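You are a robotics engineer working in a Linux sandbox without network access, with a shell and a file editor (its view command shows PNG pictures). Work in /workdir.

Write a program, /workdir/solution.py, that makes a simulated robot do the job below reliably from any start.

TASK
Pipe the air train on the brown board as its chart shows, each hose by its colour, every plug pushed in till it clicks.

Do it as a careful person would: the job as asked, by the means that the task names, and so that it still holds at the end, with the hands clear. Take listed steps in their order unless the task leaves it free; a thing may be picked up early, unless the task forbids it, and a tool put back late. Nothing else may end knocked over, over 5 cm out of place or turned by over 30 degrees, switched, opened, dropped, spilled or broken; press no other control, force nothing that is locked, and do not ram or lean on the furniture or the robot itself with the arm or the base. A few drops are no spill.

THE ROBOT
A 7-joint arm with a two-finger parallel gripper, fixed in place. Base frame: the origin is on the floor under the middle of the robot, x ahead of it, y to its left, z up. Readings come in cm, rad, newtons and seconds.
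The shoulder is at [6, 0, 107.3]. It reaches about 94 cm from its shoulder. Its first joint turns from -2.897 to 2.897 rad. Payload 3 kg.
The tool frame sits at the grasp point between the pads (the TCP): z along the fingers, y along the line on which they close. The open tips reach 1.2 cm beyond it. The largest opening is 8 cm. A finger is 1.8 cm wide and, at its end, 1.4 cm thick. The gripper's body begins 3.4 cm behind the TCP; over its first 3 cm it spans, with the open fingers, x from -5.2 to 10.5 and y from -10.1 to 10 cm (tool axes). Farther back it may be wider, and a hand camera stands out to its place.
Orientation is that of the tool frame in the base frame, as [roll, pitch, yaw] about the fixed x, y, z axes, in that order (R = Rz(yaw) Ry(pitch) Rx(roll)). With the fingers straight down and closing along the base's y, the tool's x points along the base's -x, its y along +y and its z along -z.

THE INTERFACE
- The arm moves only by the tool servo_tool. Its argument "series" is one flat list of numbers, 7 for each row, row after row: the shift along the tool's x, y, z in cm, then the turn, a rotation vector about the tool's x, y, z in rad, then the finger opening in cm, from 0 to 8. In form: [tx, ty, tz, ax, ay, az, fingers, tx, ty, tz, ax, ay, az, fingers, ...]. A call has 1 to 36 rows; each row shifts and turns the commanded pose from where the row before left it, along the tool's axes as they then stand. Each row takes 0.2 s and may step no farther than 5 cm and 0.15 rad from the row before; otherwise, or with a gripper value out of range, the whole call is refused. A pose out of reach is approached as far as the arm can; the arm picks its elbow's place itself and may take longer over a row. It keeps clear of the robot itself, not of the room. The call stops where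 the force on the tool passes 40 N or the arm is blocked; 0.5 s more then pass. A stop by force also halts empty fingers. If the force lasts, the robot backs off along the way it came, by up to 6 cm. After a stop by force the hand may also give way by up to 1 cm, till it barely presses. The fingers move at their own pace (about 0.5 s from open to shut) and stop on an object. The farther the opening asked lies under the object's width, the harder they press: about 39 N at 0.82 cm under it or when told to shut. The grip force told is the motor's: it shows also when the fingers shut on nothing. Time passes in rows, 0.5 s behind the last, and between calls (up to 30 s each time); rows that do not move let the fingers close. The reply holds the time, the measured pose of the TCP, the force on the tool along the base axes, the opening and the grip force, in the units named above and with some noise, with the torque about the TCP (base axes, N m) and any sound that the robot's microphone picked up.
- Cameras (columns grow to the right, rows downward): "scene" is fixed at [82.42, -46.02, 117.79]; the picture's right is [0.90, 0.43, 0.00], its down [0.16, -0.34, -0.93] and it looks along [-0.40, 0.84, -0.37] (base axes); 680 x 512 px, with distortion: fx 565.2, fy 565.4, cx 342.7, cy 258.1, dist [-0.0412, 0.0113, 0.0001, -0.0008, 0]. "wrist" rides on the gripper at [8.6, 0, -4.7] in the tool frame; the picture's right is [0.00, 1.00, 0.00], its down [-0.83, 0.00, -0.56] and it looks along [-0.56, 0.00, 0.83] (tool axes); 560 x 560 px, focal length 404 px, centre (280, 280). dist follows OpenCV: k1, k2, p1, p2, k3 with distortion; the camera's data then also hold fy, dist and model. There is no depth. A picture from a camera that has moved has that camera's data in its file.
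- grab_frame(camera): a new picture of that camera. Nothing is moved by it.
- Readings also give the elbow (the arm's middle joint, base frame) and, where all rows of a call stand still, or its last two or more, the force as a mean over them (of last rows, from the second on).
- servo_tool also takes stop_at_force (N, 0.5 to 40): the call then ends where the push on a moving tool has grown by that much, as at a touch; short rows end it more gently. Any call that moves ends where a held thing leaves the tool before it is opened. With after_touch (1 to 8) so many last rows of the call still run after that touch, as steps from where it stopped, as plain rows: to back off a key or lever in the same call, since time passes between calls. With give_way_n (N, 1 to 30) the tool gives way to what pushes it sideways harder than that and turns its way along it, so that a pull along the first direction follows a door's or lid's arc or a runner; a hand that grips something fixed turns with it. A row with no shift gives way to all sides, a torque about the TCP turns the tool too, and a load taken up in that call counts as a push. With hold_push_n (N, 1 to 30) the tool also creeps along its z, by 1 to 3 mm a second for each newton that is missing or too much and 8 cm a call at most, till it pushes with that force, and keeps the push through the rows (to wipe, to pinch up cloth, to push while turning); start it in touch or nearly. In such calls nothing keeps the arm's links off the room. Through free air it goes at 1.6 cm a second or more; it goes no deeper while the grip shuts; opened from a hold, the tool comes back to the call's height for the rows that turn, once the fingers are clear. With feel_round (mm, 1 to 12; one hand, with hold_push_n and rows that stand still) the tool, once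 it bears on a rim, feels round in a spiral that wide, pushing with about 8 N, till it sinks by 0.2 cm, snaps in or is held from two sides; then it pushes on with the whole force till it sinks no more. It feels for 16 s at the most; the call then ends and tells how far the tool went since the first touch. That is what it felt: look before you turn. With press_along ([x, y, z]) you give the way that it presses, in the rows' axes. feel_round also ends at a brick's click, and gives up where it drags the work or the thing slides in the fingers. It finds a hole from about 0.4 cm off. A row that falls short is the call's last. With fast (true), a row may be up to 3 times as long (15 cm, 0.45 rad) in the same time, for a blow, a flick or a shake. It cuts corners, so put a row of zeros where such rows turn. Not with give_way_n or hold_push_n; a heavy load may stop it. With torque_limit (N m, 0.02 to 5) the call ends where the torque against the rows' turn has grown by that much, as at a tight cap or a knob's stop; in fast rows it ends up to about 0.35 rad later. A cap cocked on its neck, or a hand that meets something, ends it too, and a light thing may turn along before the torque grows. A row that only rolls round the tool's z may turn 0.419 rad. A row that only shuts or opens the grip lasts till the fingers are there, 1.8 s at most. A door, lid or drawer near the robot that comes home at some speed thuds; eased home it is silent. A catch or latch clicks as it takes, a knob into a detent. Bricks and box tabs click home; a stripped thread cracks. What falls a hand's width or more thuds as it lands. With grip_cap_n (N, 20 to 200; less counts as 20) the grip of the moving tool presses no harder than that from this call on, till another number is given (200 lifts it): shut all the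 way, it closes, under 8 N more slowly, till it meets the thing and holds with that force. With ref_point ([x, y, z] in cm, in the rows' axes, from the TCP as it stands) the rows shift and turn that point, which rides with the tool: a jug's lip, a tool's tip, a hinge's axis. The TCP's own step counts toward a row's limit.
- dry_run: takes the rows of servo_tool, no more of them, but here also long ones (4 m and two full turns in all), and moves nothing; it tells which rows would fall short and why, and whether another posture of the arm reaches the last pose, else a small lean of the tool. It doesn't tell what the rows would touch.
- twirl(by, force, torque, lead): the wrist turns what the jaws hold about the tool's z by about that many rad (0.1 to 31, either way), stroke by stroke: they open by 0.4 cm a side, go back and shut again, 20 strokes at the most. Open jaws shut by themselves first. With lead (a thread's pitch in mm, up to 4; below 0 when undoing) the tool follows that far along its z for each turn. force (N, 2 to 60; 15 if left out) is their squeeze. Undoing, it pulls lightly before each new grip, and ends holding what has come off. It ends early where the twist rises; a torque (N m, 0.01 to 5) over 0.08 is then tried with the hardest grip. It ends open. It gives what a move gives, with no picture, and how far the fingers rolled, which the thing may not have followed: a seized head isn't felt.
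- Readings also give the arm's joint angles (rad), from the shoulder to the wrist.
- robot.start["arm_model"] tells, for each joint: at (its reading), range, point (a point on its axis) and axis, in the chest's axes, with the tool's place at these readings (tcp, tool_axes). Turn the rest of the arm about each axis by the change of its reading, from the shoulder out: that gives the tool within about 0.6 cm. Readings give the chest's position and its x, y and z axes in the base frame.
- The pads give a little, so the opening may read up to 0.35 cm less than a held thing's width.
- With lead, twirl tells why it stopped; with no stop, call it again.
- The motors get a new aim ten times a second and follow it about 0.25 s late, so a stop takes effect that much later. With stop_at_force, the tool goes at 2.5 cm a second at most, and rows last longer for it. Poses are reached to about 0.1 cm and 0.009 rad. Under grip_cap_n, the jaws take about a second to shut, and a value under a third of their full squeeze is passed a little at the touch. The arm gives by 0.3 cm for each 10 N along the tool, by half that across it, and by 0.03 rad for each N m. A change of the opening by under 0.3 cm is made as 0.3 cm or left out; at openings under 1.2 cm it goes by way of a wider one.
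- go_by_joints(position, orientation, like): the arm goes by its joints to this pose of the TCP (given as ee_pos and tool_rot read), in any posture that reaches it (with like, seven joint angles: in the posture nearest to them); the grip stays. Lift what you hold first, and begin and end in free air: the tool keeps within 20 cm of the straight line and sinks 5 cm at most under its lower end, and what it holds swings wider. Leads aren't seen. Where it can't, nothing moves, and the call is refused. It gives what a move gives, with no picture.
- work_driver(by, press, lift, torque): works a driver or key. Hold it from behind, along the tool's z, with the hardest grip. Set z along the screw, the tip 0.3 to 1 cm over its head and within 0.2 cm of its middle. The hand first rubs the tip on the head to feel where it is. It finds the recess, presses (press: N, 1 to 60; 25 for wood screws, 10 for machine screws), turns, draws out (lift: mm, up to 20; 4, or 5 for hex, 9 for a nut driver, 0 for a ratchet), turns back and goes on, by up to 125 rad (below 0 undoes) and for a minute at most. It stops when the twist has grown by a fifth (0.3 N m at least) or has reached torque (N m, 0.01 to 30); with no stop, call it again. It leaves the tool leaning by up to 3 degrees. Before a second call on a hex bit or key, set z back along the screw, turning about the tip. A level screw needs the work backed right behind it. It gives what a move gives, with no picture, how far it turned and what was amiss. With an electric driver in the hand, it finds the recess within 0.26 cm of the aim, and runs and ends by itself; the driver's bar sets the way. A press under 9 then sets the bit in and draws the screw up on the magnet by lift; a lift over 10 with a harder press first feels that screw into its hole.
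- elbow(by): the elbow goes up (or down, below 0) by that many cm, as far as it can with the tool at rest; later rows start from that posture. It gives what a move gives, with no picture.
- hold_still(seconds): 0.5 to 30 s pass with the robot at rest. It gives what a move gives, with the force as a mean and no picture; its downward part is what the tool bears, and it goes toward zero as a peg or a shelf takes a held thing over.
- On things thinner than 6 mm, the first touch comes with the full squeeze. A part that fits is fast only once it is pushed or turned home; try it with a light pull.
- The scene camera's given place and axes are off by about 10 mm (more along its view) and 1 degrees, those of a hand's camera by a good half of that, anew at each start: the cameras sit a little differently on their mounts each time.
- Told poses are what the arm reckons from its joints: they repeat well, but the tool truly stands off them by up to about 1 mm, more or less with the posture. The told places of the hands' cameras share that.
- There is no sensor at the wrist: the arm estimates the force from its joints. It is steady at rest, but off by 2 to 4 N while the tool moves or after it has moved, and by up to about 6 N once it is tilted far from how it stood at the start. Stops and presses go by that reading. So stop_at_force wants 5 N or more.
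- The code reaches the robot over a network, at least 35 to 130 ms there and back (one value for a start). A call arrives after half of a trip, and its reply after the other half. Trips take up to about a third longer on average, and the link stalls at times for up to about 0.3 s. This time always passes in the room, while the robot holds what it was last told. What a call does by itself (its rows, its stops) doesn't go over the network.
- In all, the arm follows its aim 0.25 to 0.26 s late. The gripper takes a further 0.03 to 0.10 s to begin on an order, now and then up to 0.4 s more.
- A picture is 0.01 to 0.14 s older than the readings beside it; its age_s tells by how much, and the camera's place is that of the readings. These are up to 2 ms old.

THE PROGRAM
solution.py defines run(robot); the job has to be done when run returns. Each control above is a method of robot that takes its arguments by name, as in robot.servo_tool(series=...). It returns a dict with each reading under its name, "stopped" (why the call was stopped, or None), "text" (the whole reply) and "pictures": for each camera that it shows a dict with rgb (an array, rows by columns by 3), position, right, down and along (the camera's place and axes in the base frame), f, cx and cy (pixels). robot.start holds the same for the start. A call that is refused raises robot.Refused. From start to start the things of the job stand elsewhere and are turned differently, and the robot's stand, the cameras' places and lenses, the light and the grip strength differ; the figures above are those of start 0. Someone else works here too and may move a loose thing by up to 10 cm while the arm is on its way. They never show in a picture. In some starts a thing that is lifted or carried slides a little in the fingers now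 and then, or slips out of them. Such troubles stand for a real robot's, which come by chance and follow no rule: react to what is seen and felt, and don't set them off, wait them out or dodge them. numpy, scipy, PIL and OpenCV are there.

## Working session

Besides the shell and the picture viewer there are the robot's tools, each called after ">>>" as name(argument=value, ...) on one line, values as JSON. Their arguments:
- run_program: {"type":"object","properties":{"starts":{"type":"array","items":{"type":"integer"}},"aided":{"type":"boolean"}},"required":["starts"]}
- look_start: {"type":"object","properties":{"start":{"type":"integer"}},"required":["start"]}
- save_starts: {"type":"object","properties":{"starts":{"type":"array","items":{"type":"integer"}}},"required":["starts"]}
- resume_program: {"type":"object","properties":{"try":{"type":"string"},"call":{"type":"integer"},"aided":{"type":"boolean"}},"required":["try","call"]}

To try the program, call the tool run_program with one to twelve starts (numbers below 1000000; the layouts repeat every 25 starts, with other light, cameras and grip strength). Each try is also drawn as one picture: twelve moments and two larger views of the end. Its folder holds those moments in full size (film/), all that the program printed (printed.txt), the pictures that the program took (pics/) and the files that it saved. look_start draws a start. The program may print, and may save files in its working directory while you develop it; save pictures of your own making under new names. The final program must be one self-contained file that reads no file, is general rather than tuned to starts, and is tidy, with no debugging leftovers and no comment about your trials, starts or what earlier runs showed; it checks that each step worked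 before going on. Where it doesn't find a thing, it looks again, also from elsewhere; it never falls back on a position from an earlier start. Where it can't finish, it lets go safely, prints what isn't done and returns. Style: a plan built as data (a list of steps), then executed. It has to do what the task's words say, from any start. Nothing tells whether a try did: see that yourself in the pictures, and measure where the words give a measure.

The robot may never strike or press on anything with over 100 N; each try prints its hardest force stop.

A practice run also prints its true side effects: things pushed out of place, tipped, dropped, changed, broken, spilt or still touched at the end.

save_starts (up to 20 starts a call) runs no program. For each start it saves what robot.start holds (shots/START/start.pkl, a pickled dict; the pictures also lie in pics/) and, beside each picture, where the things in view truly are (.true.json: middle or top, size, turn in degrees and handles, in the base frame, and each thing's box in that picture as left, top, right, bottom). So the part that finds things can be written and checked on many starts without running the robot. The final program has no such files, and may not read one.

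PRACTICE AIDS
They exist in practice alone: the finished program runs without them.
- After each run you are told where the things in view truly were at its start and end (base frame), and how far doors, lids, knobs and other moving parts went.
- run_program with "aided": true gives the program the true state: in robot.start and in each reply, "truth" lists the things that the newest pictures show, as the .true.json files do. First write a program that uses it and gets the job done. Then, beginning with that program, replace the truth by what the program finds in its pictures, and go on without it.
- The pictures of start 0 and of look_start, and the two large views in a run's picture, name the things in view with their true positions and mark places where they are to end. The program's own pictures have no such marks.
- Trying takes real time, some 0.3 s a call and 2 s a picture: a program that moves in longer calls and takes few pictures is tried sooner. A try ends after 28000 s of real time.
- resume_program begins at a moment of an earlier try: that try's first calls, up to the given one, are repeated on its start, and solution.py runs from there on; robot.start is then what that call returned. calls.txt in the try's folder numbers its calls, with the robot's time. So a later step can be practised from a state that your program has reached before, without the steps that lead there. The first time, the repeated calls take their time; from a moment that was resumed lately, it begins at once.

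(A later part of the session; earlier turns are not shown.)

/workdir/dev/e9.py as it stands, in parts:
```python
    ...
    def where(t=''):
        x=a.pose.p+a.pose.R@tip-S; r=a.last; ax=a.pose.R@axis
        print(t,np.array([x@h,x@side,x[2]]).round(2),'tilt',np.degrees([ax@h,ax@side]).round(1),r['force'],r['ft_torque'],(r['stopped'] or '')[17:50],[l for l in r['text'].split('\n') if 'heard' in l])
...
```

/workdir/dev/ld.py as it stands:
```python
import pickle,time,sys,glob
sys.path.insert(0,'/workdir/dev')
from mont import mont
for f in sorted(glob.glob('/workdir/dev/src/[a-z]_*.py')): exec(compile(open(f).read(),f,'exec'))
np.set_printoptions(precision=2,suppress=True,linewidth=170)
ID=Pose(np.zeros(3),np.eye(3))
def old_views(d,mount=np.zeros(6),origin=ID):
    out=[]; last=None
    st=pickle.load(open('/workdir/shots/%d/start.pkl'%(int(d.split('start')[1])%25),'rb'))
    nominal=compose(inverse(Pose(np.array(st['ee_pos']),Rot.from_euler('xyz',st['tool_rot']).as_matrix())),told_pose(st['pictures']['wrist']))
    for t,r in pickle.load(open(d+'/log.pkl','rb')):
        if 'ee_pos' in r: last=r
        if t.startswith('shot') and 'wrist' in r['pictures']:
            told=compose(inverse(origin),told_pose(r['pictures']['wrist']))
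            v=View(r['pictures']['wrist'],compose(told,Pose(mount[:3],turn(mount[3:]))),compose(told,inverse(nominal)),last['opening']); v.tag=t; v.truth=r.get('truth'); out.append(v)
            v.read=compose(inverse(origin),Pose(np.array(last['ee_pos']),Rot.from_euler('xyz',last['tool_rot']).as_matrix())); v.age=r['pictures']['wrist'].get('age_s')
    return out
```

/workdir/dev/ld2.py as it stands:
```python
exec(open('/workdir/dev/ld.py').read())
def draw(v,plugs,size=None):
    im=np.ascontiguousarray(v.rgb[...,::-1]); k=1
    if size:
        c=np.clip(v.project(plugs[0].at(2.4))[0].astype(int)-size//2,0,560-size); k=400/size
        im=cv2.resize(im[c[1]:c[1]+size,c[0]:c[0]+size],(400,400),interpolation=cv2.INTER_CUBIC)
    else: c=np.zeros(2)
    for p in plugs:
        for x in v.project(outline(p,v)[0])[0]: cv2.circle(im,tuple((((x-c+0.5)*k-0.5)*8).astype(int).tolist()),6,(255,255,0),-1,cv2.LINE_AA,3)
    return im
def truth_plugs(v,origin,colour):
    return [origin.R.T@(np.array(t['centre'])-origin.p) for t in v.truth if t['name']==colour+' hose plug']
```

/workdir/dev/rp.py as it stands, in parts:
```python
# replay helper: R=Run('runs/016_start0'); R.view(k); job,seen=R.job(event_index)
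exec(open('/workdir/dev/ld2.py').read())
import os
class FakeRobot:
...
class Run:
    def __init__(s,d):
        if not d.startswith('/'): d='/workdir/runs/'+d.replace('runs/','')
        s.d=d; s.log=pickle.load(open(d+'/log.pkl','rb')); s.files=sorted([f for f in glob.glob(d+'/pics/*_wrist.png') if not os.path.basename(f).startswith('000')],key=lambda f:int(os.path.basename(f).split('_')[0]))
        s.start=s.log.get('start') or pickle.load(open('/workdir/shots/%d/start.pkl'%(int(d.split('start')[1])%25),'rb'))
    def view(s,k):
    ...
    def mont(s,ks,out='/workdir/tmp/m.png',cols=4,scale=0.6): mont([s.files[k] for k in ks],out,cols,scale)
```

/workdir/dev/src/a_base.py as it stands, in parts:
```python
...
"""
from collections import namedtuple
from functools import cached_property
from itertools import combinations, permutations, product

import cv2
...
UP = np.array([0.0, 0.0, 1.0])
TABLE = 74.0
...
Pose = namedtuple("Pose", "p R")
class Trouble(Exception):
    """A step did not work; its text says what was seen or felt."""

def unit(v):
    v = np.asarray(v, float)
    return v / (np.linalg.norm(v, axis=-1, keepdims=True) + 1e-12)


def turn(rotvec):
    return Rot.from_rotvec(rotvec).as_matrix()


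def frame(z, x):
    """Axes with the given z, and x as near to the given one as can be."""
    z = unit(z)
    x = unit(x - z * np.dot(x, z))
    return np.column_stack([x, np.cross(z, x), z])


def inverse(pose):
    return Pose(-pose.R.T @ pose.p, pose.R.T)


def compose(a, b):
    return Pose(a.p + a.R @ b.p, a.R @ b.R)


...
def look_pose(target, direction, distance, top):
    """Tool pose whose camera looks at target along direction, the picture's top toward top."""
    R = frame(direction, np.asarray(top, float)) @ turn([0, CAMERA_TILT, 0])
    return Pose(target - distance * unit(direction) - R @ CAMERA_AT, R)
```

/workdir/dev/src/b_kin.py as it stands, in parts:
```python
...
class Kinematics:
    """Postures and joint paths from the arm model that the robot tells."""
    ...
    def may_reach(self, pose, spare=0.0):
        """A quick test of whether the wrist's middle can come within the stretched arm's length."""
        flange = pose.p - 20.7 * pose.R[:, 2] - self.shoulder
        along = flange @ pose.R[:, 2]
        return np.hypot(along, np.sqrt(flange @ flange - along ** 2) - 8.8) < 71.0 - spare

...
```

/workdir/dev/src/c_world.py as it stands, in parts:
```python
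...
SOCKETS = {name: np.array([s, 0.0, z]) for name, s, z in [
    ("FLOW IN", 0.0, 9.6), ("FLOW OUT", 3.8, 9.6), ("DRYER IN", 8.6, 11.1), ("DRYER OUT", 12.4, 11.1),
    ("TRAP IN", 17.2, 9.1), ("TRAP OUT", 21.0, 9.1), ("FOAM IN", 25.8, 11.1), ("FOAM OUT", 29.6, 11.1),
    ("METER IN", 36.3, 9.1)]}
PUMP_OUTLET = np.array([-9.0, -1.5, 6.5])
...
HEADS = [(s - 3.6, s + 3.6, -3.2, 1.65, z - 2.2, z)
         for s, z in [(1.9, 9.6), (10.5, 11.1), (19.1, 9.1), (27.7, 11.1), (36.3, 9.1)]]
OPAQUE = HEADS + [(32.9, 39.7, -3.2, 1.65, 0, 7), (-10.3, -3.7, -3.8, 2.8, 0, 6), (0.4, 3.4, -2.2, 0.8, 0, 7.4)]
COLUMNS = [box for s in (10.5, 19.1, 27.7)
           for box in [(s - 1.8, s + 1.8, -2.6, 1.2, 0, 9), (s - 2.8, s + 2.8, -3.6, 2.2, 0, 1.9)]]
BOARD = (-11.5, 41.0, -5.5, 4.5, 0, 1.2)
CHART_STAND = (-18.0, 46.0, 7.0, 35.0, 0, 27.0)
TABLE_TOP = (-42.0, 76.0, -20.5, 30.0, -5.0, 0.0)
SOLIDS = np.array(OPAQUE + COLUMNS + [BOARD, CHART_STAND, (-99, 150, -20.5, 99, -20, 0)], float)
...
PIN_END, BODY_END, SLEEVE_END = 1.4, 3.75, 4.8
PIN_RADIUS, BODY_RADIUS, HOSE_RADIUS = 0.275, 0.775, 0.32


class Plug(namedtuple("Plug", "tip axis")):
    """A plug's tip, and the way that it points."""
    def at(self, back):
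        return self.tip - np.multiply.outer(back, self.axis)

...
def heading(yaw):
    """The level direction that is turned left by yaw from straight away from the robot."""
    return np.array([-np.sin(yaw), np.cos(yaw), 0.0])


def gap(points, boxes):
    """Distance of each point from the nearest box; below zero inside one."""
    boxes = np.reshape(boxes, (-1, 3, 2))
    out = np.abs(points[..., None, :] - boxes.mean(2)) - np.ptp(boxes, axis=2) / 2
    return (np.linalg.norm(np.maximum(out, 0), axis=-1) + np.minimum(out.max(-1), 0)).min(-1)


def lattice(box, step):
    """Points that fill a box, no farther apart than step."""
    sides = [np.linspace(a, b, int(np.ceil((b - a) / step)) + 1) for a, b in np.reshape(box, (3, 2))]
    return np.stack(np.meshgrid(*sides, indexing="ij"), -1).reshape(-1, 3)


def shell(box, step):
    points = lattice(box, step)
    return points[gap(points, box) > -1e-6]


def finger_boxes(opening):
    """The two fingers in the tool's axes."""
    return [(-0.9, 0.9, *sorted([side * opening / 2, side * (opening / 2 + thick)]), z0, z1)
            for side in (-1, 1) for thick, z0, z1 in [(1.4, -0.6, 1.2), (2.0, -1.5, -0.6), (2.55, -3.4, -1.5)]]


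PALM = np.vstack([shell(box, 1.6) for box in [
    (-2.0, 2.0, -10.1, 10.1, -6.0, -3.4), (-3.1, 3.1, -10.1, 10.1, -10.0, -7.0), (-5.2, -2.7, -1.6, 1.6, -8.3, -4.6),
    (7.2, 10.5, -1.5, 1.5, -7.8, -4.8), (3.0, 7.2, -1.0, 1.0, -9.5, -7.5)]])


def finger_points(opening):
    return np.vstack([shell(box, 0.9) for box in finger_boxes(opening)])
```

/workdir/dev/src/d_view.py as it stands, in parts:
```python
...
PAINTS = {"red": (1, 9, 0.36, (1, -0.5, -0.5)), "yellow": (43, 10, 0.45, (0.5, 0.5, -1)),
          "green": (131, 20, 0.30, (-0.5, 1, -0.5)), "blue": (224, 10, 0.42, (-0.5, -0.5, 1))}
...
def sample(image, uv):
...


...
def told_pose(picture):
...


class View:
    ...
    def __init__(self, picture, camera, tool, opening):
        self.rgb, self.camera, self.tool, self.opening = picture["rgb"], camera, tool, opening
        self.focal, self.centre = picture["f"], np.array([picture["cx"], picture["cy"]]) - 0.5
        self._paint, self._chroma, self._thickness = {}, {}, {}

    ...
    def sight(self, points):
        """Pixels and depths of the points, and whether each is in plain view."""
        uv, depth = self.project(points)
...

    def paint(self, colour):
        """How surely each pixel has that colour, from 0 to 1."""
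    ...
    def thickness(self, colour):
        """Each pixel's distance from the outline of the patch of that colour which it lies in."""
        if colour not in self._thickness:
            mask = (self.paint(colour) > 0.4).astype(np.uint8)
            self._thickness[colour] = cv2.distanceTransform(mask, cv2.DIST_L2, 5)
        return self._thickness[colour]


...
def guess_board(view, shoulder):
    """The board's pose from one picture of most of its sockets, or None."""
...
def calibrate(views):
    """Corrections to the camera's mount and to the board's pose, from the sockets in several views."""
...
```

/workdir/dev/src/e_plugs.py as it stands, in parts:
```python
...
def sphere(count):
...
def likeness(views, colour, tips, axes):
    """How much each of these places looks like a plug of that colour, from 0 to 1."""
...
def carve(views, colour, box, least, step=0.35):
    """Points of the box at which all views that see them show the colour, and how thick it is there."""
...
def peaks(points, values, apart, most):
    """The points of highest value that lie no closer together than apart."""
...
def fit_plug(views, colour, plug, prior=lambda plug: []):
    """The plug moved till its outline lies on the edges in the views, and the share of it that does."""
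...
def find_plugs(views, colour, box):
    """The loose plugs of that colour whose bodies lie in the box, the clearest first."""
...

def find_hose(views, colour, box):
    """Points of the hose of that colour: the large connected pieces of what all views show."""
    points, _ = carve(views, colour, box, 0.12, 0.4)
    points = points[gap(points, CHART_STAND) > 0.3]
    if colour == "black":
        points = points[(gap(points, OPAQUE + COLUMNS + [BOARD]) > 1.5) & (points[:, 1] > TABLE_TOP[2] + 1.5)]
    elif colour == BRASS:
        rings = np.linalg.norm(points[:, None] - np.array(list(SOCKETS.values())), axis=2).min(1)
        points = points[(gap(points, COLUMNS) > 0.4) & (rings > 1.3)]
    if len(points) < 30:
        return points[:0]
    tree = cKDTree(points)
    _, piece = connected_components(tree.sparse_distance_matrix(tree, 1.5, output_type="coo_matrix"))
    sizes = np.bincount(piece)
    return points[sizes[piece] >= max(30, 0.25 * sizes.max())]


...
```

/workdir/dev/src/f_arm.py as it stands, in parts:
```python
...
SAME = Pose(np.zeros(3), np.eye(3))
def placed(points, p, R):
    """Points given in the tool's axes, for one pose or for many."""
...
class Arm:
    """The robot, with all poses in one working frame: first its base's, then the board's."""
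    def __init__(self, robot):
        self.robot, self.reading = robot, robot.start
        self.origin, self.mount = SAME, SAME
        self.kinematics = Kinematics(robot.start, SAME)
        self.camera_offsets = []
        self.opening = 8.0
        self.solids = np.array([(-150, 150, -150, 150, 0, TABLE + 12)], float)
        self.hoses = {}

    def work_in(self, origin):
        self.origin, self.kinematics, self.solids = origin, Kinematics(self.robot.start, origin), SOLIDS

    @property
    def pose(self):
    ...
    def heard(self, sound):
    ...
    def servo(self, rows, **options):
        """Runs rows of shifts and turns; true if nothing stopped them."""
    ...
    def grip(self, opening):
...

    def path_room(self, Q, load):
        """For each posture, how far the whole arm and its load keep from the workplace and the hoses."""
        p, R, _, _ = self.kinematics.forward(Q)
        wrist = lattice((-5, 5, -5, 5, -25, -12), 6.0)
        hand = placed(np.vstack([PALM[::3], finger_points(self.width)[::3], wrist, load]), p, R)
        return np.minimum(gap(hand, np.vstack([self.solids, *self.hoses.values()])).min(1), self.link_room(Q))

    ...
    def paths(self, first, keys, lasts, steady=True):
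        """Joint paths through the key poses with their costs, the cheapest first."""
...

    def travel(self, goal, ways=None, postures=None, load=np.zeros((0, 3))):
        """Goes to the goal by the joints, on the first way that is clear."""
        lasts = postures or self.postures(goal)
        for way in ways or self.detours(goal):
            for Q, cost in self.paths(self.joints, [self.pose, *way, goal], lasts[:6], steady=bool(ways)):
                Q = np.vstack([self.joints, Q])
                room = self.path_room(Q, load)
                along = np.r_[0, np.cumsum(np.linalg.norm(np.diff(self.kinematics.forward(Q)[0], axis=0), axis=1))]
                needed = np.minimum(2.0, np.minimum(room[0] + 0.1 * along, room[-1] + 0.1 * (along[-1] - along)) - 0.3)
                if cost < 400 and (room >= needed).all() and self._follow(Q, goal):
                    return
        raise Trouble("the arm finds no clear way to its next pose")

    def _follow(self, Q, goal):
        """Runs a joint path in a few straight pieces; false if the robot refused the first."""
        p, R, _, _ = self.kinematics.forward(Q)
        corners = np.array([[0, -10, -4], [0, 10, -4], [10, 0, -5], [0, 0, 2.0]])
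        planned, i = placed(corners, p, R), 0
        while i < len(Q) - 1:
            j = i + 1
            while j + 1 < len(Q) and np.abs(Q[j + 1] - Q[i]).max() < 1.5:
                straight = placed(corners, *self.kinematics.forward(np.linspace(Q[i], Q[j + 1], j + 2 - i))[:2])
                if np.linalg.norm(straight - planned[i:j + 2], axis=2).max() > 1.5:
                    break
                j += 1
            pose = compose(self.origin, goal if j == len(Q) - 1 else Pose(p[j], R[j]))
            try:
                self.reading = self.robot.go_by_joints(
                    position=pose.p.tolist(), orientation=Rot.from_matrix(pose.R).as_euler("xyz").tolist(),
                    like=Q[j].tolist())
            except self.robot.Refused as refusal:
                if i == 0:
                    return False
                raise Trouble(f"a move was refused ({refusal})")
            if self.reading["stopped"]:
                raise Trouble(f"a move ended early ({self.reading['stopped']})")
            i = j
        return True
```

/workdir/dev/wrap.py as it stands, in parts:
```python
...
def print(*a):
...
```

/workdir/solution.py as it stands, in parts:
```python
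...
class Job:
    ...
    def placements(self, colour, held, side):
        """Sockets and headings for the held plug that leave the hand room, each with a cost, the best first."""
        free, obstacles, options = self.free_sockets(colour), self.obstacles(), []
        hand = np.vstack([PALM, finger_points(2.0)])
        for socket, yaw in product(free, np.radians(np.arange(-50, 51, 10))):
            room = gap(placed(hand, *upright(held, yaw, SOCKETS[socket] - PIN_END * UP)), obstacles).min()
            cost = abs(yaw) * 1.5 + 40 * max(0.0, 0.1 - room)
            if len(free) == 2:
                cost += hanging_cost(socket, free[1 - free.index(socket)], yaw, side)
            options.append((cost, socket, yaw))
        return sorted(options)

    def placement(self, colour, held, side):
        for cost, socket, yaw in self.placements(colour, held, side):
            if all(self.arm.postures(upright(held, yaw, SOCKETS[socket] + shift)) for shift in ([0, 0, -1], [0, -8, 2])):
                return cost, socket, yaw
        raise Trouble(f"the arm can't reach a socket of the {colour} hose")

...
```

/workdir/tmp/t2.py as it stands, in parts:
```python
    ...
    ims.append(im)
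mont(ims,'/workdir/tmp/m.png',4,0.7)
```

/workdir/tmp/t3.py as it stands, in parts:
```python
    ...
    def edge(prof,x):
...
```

>>> run_program(starts=[0], aided=true)

```text
start 0: the program ran to its end; ended at 80 s after 52 calls; force stops 0; side effects: none; picture: runs/017_start0/film.png
truly, at the start (base frame, cm): blue air hose middle [80.5, 24.2, 74.5]; blue hose plug middle [71.1, 16.7, 74.8], turned 25.0 degrees; blue hose plug middle [69.5, 22.2, 74.7], turned -93.0 degrees; red air hose middle [25.3, 37.2, 74.4]; red hose plug middle [35.7, 31.5, 74.7], turned 43.0 degrees; red hose plug middle [32.0, 28.3, 74.7], turned 42.0 degrees; yellow air hose middle [50.7, 21.1, 74.4]; yellow hose plug middle [39.4, 24.6, 74.7], turned -125.0 degrees; yellow hose plug middle [42.4, 28.4, 74.7], turned -127.0 degrees; green air hose middle [73.0, 17.6, 75.2]; green hose plug middle [72.5, 6.1, 74.8], turned -1.0 degrees; green hose plug middle [68.9, 8.0, 74.9], turned -17.0 degrees; black air hose middle [23.8, 64.0, 76.9]; black hose plug middle [12.1, 59.5, 74.7], turned -55.0 degrees
truly, at the end (base frame, cm): blue air hose middle [80.5, 24.2, 74.5]; blue hose plug middle [71.1, 16.7, 74.8], turned 25.0 degrees; blue hose plug middle [69.5, 22.2, 74.7], turned -93.0 degrees; red air hose middle [25.3, 37.2, 74.4]; red hose plug middle [35.7, 31.5, 74.7], turned 43.0 degrees; red hose plug middle [32.0, 28.3, 74.7], turned 42.0 degrees; yellow air hose middle [50.7, 21.1, 74.4]; yellow hose plug middle [39.4, 24.6, 74.7], turned -125.0 degrees; yellow hose plug middle [42.4, 28.4, 74.7], turned -127.0 degrees; green air hose middle [73.0, 17.6, 75.2]; green hose plug middle [72.5, 6.1, 74.8], turned -1.0 degrees; green hose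 plug middle [68.9, 8.0, 74.9], turned -17.0 degrees; black air hose middle [23.8, 64.0, 76.9]; black hose plug middle [12.1, 59.5, 74.7], turned -55.0 degrees; air train chart middle [58.1, 67.4, 87.3], turned -33.0 degrees
30 z 5.83 box model 6.69 [-0.8, -1.1, 5.8] [-0.33, 0.12, 0.41] | 38 z 4.42 box model 5.32 [-0.7, 0.5, 2.7] [-0.1, -0.27, 0.08] | 45 z 3.27 box model 4.03 [0.4, -0.5, 3.9] [-0.02, -0.04, 0.19] | 52 z 1.89 box model 2.68 [1.1, 0.4, 1.8] [0.0, -0.2, 0.11]
```

```bash
cd /workdir; cp -r dev/src dev/src_016; python3 - <<'EOF'
import re
def sub(f,a,b,cnt=1):
    s=open(f).read(); assert a in s,(f,a); open(f,'w').write(s.replace(a,b,cnt))
sub('dev/src/c_world.py','''PALM = np.vstack([shell(box, 1.6) for box in [
    (-2.0, 2.0, -10.1, 10.1, -6.0, -3.4), (-3.1, 3.1, -10.1, 10.1, -10.0, -7.0), (-5.2, -2.7, -1.6, 1.6, -8.3, -4.6),
    (7.2, 10.5, -1.5, 1.5, -7.8, -4.8), (3.0, 7.2, -1.0, 1.0, -9.5, -7.5)]])
''','''# The gripper's body, and the camera on its stalk.
PALM_BOXES = [(-2.0, 2.0, -10.1, 10.1, -7.0, -3.4), (-3.1, 3.1, -10.1, 10.1, -10.0, -7.0),
              (-5.2, -2.7, -1.6, 1.6, -8.3, -4.6), (3.0, 7.2, -1.0, 1.0, -9.5, -7.5),
              (7.2, 9.8, -1.5, 1.5, -7.8, -4.9), (9.8, 10.5, -1.5, 1.5, -7.5, -6.0)]
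PALM = np.vstack([shell(box, 1.6) for box in PALM_BOXES])
''')
sub('dev/src/c_world.py','''PIN_RADIUS, BODY_RADIUS, HOSE_RADIUS = 0.275, 0.775, 0.32
''','''PIN_RADIUS, BODY_RADIUS, HOSE_RADIUS = 0.275, 0.775, 0.32
HOSE_LENGTH = 37
''')
sub('dev/src/d_view.py','''        self._paint, self._chroma, self._thickness = {}, {}, {}''','''        self._paint, self._chroma, self._thickness, self._foreign = {}, {}, {}, {}''')
sub('dev/src/d_view.py','''        """Each pixel's distance from the outline of the patch of that colour which it lies in."""
        if colour not in self._thickness:
            mask = (self.paint(colour) > 0.4).astype(np.uint8)
            self._thickness[colour] = cv2.distanceTransform(mask, cv2.DIST_L2, 5)
        return self._thickness[colour]
''','''        """Each pixel's distance from the outline of that colour's patches; below zero outside them."""
        if colour not in self._thickness:
            mask = (self.paint(colour) > 0.4).astype(np.uint8)
            inside, outside = (cv2.distanceTransform(part, cv2.DIST_L2, 5) for part in (mask, 1 - mask))
            self._thickness[colour] = inside - np.minimum(outside, 999) + 1 - mask
        return self._thickness[colour]

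    def foreign(self, colour):
        """How surely a hose of another colour covers each pixel."""
        if colour not in self._foreign:
            others = np.max([self.paint(other) for other in [*PAINTS, "black"] if other != colour], axis=0)
            self._foreign[colour] = cv2.dilate(others, np.ones((3, 3)))
        return self._foreign[colour]
''')
s=open('dev/src/e_plugs.py').read()
s=s[:s.index('def find_hose(')]
s+='''def misfit(views, colour, points):
    """How badly each point fits the middle line of a hose of that colour, from 0 to 1."""
    total, seen = np.full(points.shape[:-1], 0.14), np.full(points.shape[:-1], 0.3)
    for view in views:
        uv, depth, clear = view.sight(points)
        thick = (sample(view.thickness(colour), uv) - 0.5) * depth / view.focal
        off = np.maximum(np.maximum(HOSE_RADIUS - thick, thick - 0.9), 0)
        weight = clear * (1 - 0.8 * sample(view.foreign(colour), uv))
        total += weight * off ** 2 / (off ** 2 + 0.3 ** 2)
        seen += weight
    return total / seen


BENDS = np.array([(size * np.cos(angle), size * np.sin(angle))
                  for size, count in [(0, 1), (0.1, 6), (0.22, 10), (0.38, 14), (0.58, 18)]
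                  for angle in np.linspace(0, 2 * np.pi, count, endpoint=False)])


def trace(views, colour, start, direction):
    """The hose's middle line from start on, a point for each cm, by a search that keeps its best tries."""
    lines = start + lattice((-0.15, 0.15) * 3, 0.15)[:, None]
    ways, costs = np.tile(direction, (len(lines), 1)), np.zeros(len(lines))
    least, best = 0.0, start[None]
    while lines.shape[1] <= HOSE_LENGTH and costs.min() < least + 4:
        across = unit(np.cross(ways, [0.01, 0.02, 1.0]))
        onward = unit(ways[:, None] + BENDS @ np.stack([across, np.cross(ways, across)], 1))
        points = lines[:, -1:] + onward
        sunk = np.maximum(0.25 - gap(points, OPAQUE + [BOARD, TABLE_TOP]), 0)
        total = costs[:, None] + misfit(views, colour, points) + misfit(views, colour, points - onward / 2) - 0.9
        total += 0.9 * (BENDS ** 2).sum(1) + 3 * sunk + 0.03 * np.clip(points[..., 2], 0, 1.2)
        i, j = np.unravel_index(np.argsort(total, axis=None)[:1500], total.shape)
        unlike = np.sort(np.unique(np.round(np.c_[points[i, j], onward[i, j]] / 0.2), axis=0, return_index=True)[1])
        i, j = i[unlike[:120]], j[unlike[:120]]
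        lines, ways, costs = np.concatenate([lines[i], points[i, j][:, None]], 1), onward[i, j], total[i, j]
        if costs[0] < least:
            least, best = costs[0], lines[0]
    return best


class End(namedtuple("End", "plug line")):
    """A loose plug (None where it doesn't show), and the hose's middle line from there on."""

    @property
    def balls(self):
        """Points along plug and hose, each with its radius."""
        rows = [(*point, HOSE_RADIUS) for point in self.line]
        for back, radius in [(0.3, 0.3), (1.9, 0.75), (2.6, 0.75), (3.3, 0.75), (4.2, 0.45)] if self.plug else []:
            rows.append((*self.plug.at(back), radius))
        return np.array(rows)

    @property
    def side(self):
        """1 if the hose curls to the left of the way that the lying plug points, else -1."""
        steps = np.diff(self.line, axis=0)
        return -1 if np.cross(steps[:-1], steps[1:])[:, 2].sum() > 0 else 1

    def moved(self, pose):
        return End(self.plug and self.plug.moved(pose), pose.p + self.line @ pose.R.T)


def find_line(views, colour, box):
    """The longest stretch of a hose of that colour that shows in the box."""
    points, _ = carve(views, colour, box, 0.12, 0.4)
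    points = points[gap(points, OPAQUE + COLUMNS + [BOARD, CHART_STAND]) > 1.5]
    points = points[(points[:, 1] > TABLE_TOP[2] + 1.5) | (colour != "black")]
    ways, lines = sphere(200), [points[:0]]
    for seed in peaks(points, -misfit(views, colour, points), 5.0, 3):
        way = ways[misfit(views, colour, seed + np.multiply.outer([-2, -1, 1, 2], ways)).sum(0).argmin()]
        lines.append(np.vstack([trace(views, colour, seed, -way)[::-1], trace(views, colour, seed, way)[1:]]))
    return max(lines, key=lambda line: (misfit(views, colour, line) < 0.3).sum())


def find_ends(views, colour, box, solids, most):
    """The loose ends of that colour's hose in the box; failing that, a stretch of it without a plug."""
    ends = []
    for plug in find_plugs(views, colour, box):
        if len(ends) == most or gap(plug.at(2.6), solids) < 0.2:
            continue
        if ends:
            apart = np.linalg.norm(ends[0].line - plug.at(SLEEVE_END), axis=1)
            if apart[-3:].min() > 2 if len(apart) > HOSE_LENGTH - 2 else apart.min() < 1:
                continue
        line = trace(views, colour, plug.at(SLEEVE_END), -plug.axis)
        ends += [End(plug, line)] if len(line) > 8 else []
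    if not ends and len(line := find_line(views, colour, box)) > 12:
        ends.append(End(None, line))
    return ends


def hidden_by(views, colour, ends):
    """About how many cm of a hose the one of that colour covers in the views."""
    shares = []
    for view in views:
        uv, _, clear = view.sight(ends[0].line)
        shares.append(np.where(clear, sample(view.paint(colour), uv), np.nan))
    return np.ma.masked_invalid(shares).min(0).filled(0).sum()
'''
open('dev/src/e_plugs.py','w').write(s)
EOF
cat > tmp/t4.py <<'EOF'
exec(open('/workdir/dev/ld2.py').read())
cals=pickle.load(open('/workdir/tmp/cals2.pkl','rb')); out={}; ims=[]
for d,(m,o) in cals.items():
    o=Pose(*o); vs=old_views(d,m,o); t=time.time(); H={}
    for c in ['red','yellow','blue','green','black']:
        H[c]=find_ends(vs,c,(*TABLE_TOP[:3],25,0.3,2.7),SOLIDS,1 if c=='black' else 2)
    st=pickle.load(open('/workdir/shots/%d/start.pkl'%(int(d.split('start')[1])%25),'rb'))
    k=Kinematics(st,o)
    print(d,len(vs),'%.0fs'%(time.time()-t),k.shoulder,{c:[(e.plug is not None,len(e.line),e.side) for e in H[c]] for c in H})
    print('    ',{(a,b):round(float(x),1) for a in H for b in H if a!=b and H[a] and (x:=hidden_by(vs,b,H[a]))>0.15})
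    out[int(d.split('start')[1])]=(tuple(o),{c:[(e.plug and tuple(e.plug),e.line) for e in H[c]] for c in H})
    im=np.full((250,620,3),230,np.uint8); P=lambda p:(int((p[0]+45)*5),int((26-p[1])*5))
    for b in [TABLE_TOP,BOARD]+HEADS: cv2.rectangle(im,P((b[0],b[2])),P((b[1],b[3])),(90,90,90),1)
    for c,col in zip(H,[(0,0,255),(0,190,230),(255,0,0),(0,150,0),(0,0,0)]):
        for e in H[c]:
            for b in e.balls: cv2.circle(im,P(b),max(1,int(b[3]*5)),col,-1)
    cv2.putText(im,d[-7:],(5,20),0,0.6,(0,0,0),1); ims.append(im)
pickle.dump(out,open('/workdir/tmp/layouts.pkl','wb')); mont(ims,'/workdir/tmp/m.png',2,1.0)
EOF
python3 tmp/t4.py
```

```text
runs/008_start0 12 25s [ 15.03 -56.31  33.28] {'red': [(True, 38, 1), (True, 38, -1)], 'yellow': [(True, 38, -1), (True, 38, 1)], 'blue': [(True, 38, 1), (True, 38, -1)], 'green': [(True, 38, -1), (True, 34, 1)], 'black': [(False, 75, 1)]}
     {}
runs/008_start1 12 25s [ 15.12 -56.31  33.27] {'red': [(True, 38, 1), (True, 38, -1)], 'yellow': [(True, 38, -1), (True, 38, 1)], 'blue': [(True, 38, -1), (True, 38, 1)], 'green': [(True, 38, -1), (True, 38, 1)], 'black': [(False, 75, -1)]}
     {('blue', 'green'): 1.7}
runs/008_start2 12 23s [  4.95 -56.43  33.22] {'red': [(True, 38, 1), (True, 38, -1)], 'yellow': [(True, 38, 1), (True, 38, -1)], 'blue': [(True, 38, -1)], 'green': [(True, 38, -1), (True, 38, 1)], 'black': [(False, 75, -1)]}
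     {}
runs/008_start3 12 23s [ 30.03 -61.3   33.33] {'red': [(True, 38, 1), (True, 38, -1)], 'yellow': [(True, 38, 1), (True, 38, -1)], 'blue': [(True, 38, -1), (True, 38, 1)], 'green': [(True, 38, -1), (True, 38, 1)], 'black': [(False, 75, 1)]}
     {}
runs/009_start4 12 24s [ 15.03 -51.57  33.26] {'red': [(True, 38, -1), (True, 38, 1)], 'yellow': [(True, 38, -1), (True, 38, 1)], 'blue': [(True, 38, 1), (True, 38, -1)], 'green': [(True, 38, 1), (True, 38, 1)], 'black': [(False, 75, -1)]}
     {}
runs/009_start6 12 26s [  5.03 -56.3   33.29] {'red': [(True, 38, -1), (True, 38, 1)], 'yellow': [(True, 38, -1), (True, 38, 1)], 'blue': [(True, 38, -1), (True, 38, 1)], 'green': [(True, 38, 1), (True, 38, -1)], 'black': [(False, 73, 1)]}
     {}
runs/009_start10 12 26s [ 15.08 -51.43  33.31] {'red': [(True, 38, -1), (True, 38, 1)], 'yellow': [(True, 38, -1), (True, 38, 1)], 'blue': [(True, 38, -1), (True, 38, 1)], 'green': [(True, 38, 1), (True, 38, -1)], 'black': [(False, 75, 1)]}
     {}
runs/009_start12 12 19s [  9.99 -66.3   33.15] {'red': [(True, 38, -1), (True, 38, 1)], 'yellow': [(True, 38, -1), (True, 38, 1)], 'blue': [(True, 38, -1), (True, 38, 1)], 'green': [(True, 10, -1), (True, 23, -1)], 'black': [(True, 13, 1)]}
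     {}
runs/009_start13 12 24s [ 15.69 -59.5   33.11] {'red': [(True, 38, 1), (True, 38, -1)], 'yellow': [(True, 38, 1), (True, 38, -1)], 'blue': [(True, 38, -1), (True, 38, 1)], 'green': [(True, 38, -1), (True, 26, 1)], 'black': [(False, 75, 1)]}
     {('green', 'blue'): 0.9}
```

View /workdir/tmp/m.png

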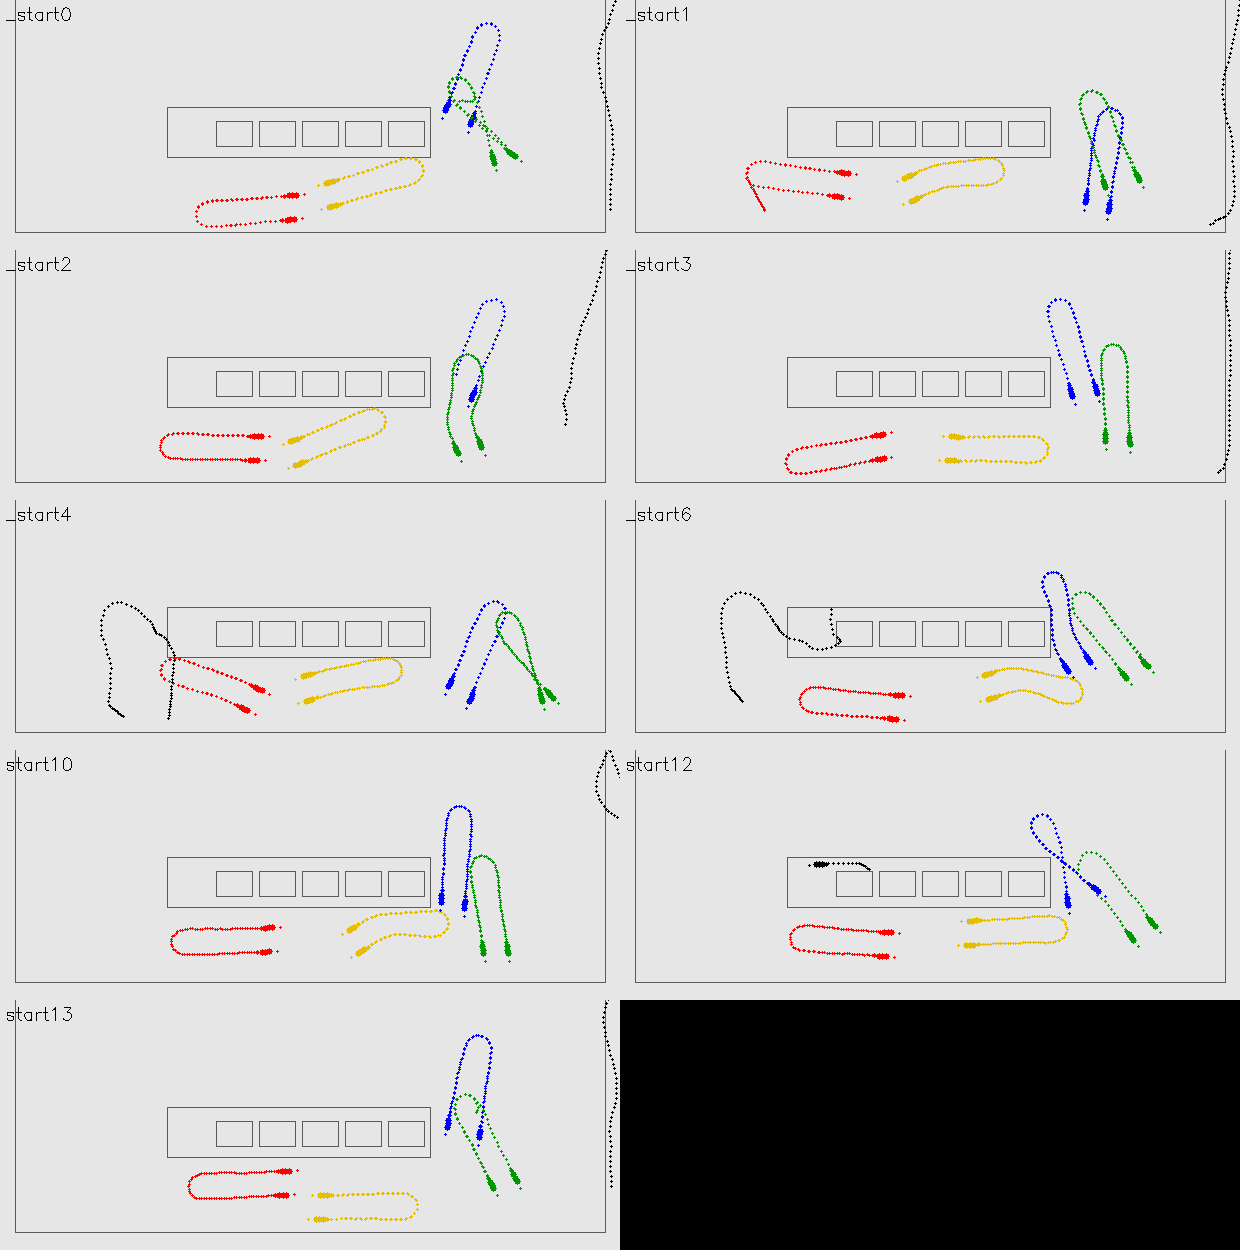

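```bash
cd /workdir; python3 - <<'EOF'
def sub(f,a,b,cnt=1):
    s=open(f).read(); assert a in s,(f,a); open(f,'w').write(s.replace(a,b,cnt))
f='dev/src/e_plugs.py'
sub(f,'''    points = points[gap(points, OPAQUE + COLUMNS + [BOARD, CHART_STAND]) > 1.5]
    points = points[(points[:, 1] > TABLE_TOP[2] + 1.5) | (colour != "black")]
''','''    points = points[gap(points, OPAQUE + COLUMNS + [BOARD, CHART_STAND]) > 1.5]
    if colour == "black":
        inland = (points[:, 0] > TABLE_TOP[0] + 3) & (points[:, 1] > TABLE_TOP[2] + 2)
        points = points[inland & (np.linalg.norm(points - PUMP_OUTLET, axis=1) < HOSE_LENGTH - 5)]
''')
sub(f,'''    shares = []
    for view in views:
        uv, _, clear = view.sight(ends[0].line)
        shares.append(np.where(clear, sample(view.paint(colour), uv), np.nan))
    return np.ma.masked_invalid(shares).min(0).filled(0).sum()
''','''    points, hidden, seen = ends[0].balls[:, :3], 0.0, 0.1
    for view in views:
        uv, _, clear = view.sight(points)
        hidden, seen = hidden + clear * sample(view.paint(colour), uv), seen + clear
    return (hidden / seen).sum()
''')
sub(f,'''        steps = np.diff(self.line, axis=0)''','''        steps = np.diff(self.line[:28], axis=0)''')
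EOF
cat > dev/src/g_grasp.py <<'EOF'


# ---------------------------------------------------------------- grasps

# A plug is gripped slantwise, so that the same grip serves on the table and over a socket.
GRIP_BACK, GRIP_DEPTH, SLANT = 3.35, 0.85, np.radians(45)
HELD = Plug(np.array([GRIP_BACK - GRIP_DEPTH, 0, GRIP_BACK + GRIP_DEPTH]) / np.sqrt(2), unit([1, 0, 1]))
# With one plug upright, the hose stands as an arch and its other plug hangs this far aside and lower.
HANG_ASIDE, HANG_LOWER = 5.8, 6.5
SLOTS = [(left[1] + right[0]) / 2 for left, right in zip(HEADS, HEADS[1:])]


class Grasp(namedtuple("Grasp", "pose way opening")):
    """Where the hand shuts, along which way it comes, and how far it is open till then."""

    @property
    def before(self):
        return Pose(self.pose.p - 6 * self.way, self.pose.R)

    def room(self, solids):
        """How far the hand keeps from the solids while it comes in; the fingertips may skim them."""
        p = self.pose.p - np.multiply.outer([0, 3, 6], self.way)
        fingers, palm = placed(finger_points(self.opening), p[:2], self.pose.R), placed(PALM, p, self.pose.R)
        if fingers[..., 2].min() < 0.03:
            return -1.0
        return min(gap(fingers + 0.6 * UP * (fingers[..., 2:] < 1), solids).min() + 0.4, gap(palm, solids).min())

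    def clutter(self, balls):
        """How deep, in all, the fingers would dig into these balls or pinch them; the palm counts less."""
        local = (balls[:, :3] - self.pose.p) @ self.pose.R + np.multiply.outer([0, 1, 2, 4], self.way @ self.pose.R)[:, None]
        jaws = [(-0.9, 0.9, -self.opening / 2, self.opening / 2, -3.4, 1.2), *finger_boxes(self.opening)]
        return sum(weight * np.maximum(balls[:, 3] + 0.1 - gap(local, boxes).min(0), 0).sum()
                   for boxes, weight in [(jaws, 1.0), (PALM_BOXES, 0.1)])


def grasp_at(point, axis, way, slant, depth, opening, camera=1):
    """The hand comes along way, leans by slant toward axis, and closes across both."""
    way = unit(way - axis * (way @ axis))
    R = frame(np.sin(slant) * axis + np.cos(slant) * way, camera * (np.cos(slant) * axis - np.sin(slant) * way))
    pose = Pose(point - depth * way, R)
    lowest = placed(finger_points(opening), *pose)[:, 2].min()
    return Grasp(Pose(pose.p + UP * np.clip(0.06 - lowest, 0, 0.3), R), way, opening)


def plug_grasp(plug, way, slant=SLANT, opening=3.4):
    return grasp_at(plug.at(GRIP_BACK), plug.axis, way, slant, GRIP_DEPTH, opening)


def skewed(plug, way, degrees):
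    """The plug as jaws that are turned about way will straighten it."""
    axis = turn(way * np.radians(degrees)) @ plug.axis
    return Plug(plug.at(GRIP_BACK) + GRIP_BACK * axis, axis)


def apart_from(balls, middle, axis):
    """The balls that aren't on the stretch of hose or plug through middle."""
    along = (balls[:, :3] - middle) @ axis
    aside = np.linalg.norm(balls[:, :3] - middle - np.outer(along, axis), axis=1)
    return balls[aside > 0.7 + 0.15 * np.abs(along)]


def ways_onto(axis):
    """Directions from which a hand might come onto something with this axis, each with a cost."""
    usual = -UP if abs(axis[2]) < 0.75 else heading(0)
    usual = unit(usual - axis * (usual @ axis))
    return [(turn(axis * np.radians(roll)) @ usual, abs(roll) / 20)
            for roll in (0, 6, -6, 12, -12, 20, -20, 30, -30, 40, -40, 55, -55, 70, -70, 90, -90)]


def upright(held, yaw, tip):
    """The tool pose that holds the plug tip down at that place, the hand facing along the heading."""
    R = frame(-UP, -heading(yaw)) @ frame(held.axis, np.array([1.0, 0, -1])).T
    return Pose(tip - R @ held.tip, R)


def hanging_place(socket, yaw, side):
    """Where the other plug's middle comes to hang, side being 1 for the hand's right."""
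    return SOCKETS[socket] + side * HANG_ASIDE * heading(yaw - np.pi / 2) + (1 - HANG_LOWER) * UP


def hanging_cost(socket, other, yaw, side):
    """How awkward it is to leave the hose's other end hanging there."""
    s, d, _ = hanging_place(socket, yaw, side)
    cost = 3.0 * (side * (SOCKETS[other][0] - SOCKETS[socket][0]) < 0) - 0.2 * (SOCKETS[socket][2] - 11.1)
    if s < HEADS[-1][1] + 1:
        pressed = max(0.0, d + 4.4)
        resting = SOCKETS[socket][0] + side * 4.6
        slot = any(min(s, resting) - 1 < x < max(s, resting) + 1 for x in SLOTS) or s < HEADS[0][0]
        cost += pressed * (2.0 if slot else 0.4)
    return cost


def lies_flat(ends):
    """Whether the hose lies on the table, as far as it isn't held up by an end that is fast."""
    line = ends[0].line[:20]
    return all(end.line[:, 2].min() > -1 for end in ends) and line[:, 2].max() < 3.2 and gap(line, BOARD).min() > 0.1


def sliding(pivot, angle, shift):
    """The level motion that turns by angle about pivot, then shifts."""
    spin = turn(UP * angle)
    return Pose(pivot + shift - spin @ pivot, spin)
EOF
cat > dev/src/h_job.py <<'EOF'


# ---------------------------------------------------------------- what is known of the job, and looking

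# What the chart shows. The black hose's other end is fixed to the pump.
CHART = {"red": ("FLOW OUT", "FOAM IN"), "yellow": ("FOAM OUT", "TRAP IN"), "green": ("TRAP OUT", "METER IN"),
         "blue": ("DRYER OUT", "FLOW IN"), "black": ("DRYER IN",)}

# Views as (turned left, sloping down) in degrees, the best first.
FROM_ABOVE = [(0, 68), (-35, 58), (35, 58), (20, 80), (-20, 80), (60, 60), (-60, 60), (0, 50), (-25, 42), (25, 42)]
FROM_FRONT = [(0, 25), (-28, 25), (28, 25), (-14, 40), (14, 40), (0, 50), (-40, 40), (40, 40)]
STATIONS = [np.array([s, d, 0.0]) for s, d in [(-22, -9), (5, -11), (30, -11), (55, -4)]]


def seat(socket):
    return Plug(SOCKETS[socket] - PIN_END * UP, -UP)


def balls_of(ends):
    return np.vstack([np.zeros((0, 4))] + [end.balls for end in ends])


class Watcher:
    """Finds the board and the hoses, and keeps track of which plugs are in."""

    def __init__(self, robot):
        self.arm = Arm(robot)
        self.seated = set()
        self.ends = {colour: [] for colour in CHART}
        self.hanging = {}
        self.under = set()

    def free_sockets(self, colour):
        return [socket for socket in CHART[colour] if socket not in self.seated]

    def anchor(self, colour):
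        """Where one end of the hose is fast, or None."""
        fast = [SOCKETS[socket] for socket in CHART[colour] if socket in self.seated]
        return PUMP_OUTLET if colour == "black" else fast[0] if fast else None

    def obstacles(self):
        """The workplace with the plugs that stand in it."""
        standing = [(s - r, s + r, -r, r, z, z + height) for s, _, z in map(SOCKETS.get, self.seated)
                    for r, height in [(0.8, 2.4), (0.45, 3.4), (0.05, 8.0)]]
        return np.vstack([SOLIDS, *standing])

    def look_from(self, pose):
        """A view from that pose, or None where the hand has no room or the arm can't get there."""
        arm = self.arm
        if gap(placed(np.vstack([PALM, finger_points(8)]), *pose), np.vstack([arm.solids, *arm.arches.values()])).min() < 1.5:
            return None
        try:
            arm.travel(pose)
        except NoWay:
            return None
        return arm.view()

    def look_round(self, target, angles, distance, count=3):
        self.arm.grip(8.0)
        views = []
        for yaw, slope in np.radians(angles):
            direction = np.cos(slope) * heading(yaw) - np.sin(slope) * UP
            poses = (look_pose(target, direction, distance * farther, -heading(yaw)) for farther in (1, 1.25))
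            views += islice(filter(None, map(self.look_from, poses)), 1)
            if len(views) == count:
                break
        return views

    def find_board(self):
        """Finds the row of sockets, and from it the board's frame."""
        arm = self.arm
        arm.work_in(SAME)
        scene, shoulder = told_pose(arm.robot.start["pictures"]["scene"]), arm.kinematics.shoulder
        aim = scene.p + scene.R[:, 2] * (TABLE + 6 - scene.p[2]) / scene.R[2, 2]
        bearing = np.arctan2(*(aim - shoulder)[1::-1])
        for reach, swing in product((57, 45, 68), (0, -0.4, 0.4, -0.8, 0.8, -1.3, 1.3, -1.8, 1.8)):
            out = heading(bearing + swing - np.pi / 2)
            view = self.look_from(look_pose(np.r_[shoulder[:2], TABLE + 10] + reach * out, 0.35 * out - UP, 38, -out))
            if board := view and guess_board(view, shoulder):
                return arm.work_in(board)
        raise Trouble("the board's sockets are not to be seen")

    def measure_board(self):
        """Refines the board's frame, and finds how the hand camera sits on its mount."""
        arm, views = self.arm, []
        arm.mount = SAME
        for s, yaw, slope, distance in [(18, 0, 75, 36), (6, -50, 62, 26), (12, 60, 75, 31), (30, 50, 62, 26),
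                                        (24, -60, 75, 31), (28, 0, 42, 24), (18, 0, 50, 32), (7, 0, 42, 24)]:
            views += self.look_round(np.array([s, 0, 10.0]), [(yaw, slope)], distance)
        arm.mount, correction = calibrate(views)
        arm.work_in(compose(arm.origin, correction))

    def sight(self, colour, views, box):
        """Notes the hose's loose ends, if the views show any of it in the box."""
        ends = find_ends(views, colour, box, self.obstacles(), len(self.free_sockets(colour)))
        anchor = self.anchor(colour)
        if ends and not ends[0].plug and anchor is not None:
            first, last = np.linalg.norm(ends[0].line[[0, -1], :2] - anchor[:2], axis=1)
            ends = [End(None, ends[0].line[::1 if first > last else -1])]
        self.ends[colour] = ends or self.ends[colour]
        return ends

    def find_hoses(self):
        """Notes where each hose lies, and which lies under which."""
        views = [view for station in STATIONS for view in self.look_round(station, FROM_ABOVE, 38, 2)]
        found = [colour for colour in CHART if self.sight(colour, views, (*TABLE_TOP[:3], 22, 0.3, 2.4))]
        hidden = {(a, b): hidden_by(views, b, self.ends[a]) for a, b in permutations(found, 2) if b != "black"}
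        self.under = {(a, b) for a, b in hidden if hidden[a, b] > hidden.get((b, a), 9) + 0.3}

    def order(self):
        """The colours as listed, but a hose that lies on another before that one."""
        left, order = list(CHART), []
        while left:
            order.append(min(left, key=lambda colour: any((colour, other) in self.under for other in left)))
            left.remove(order[-1])
        return order

    def locate(self, colour):
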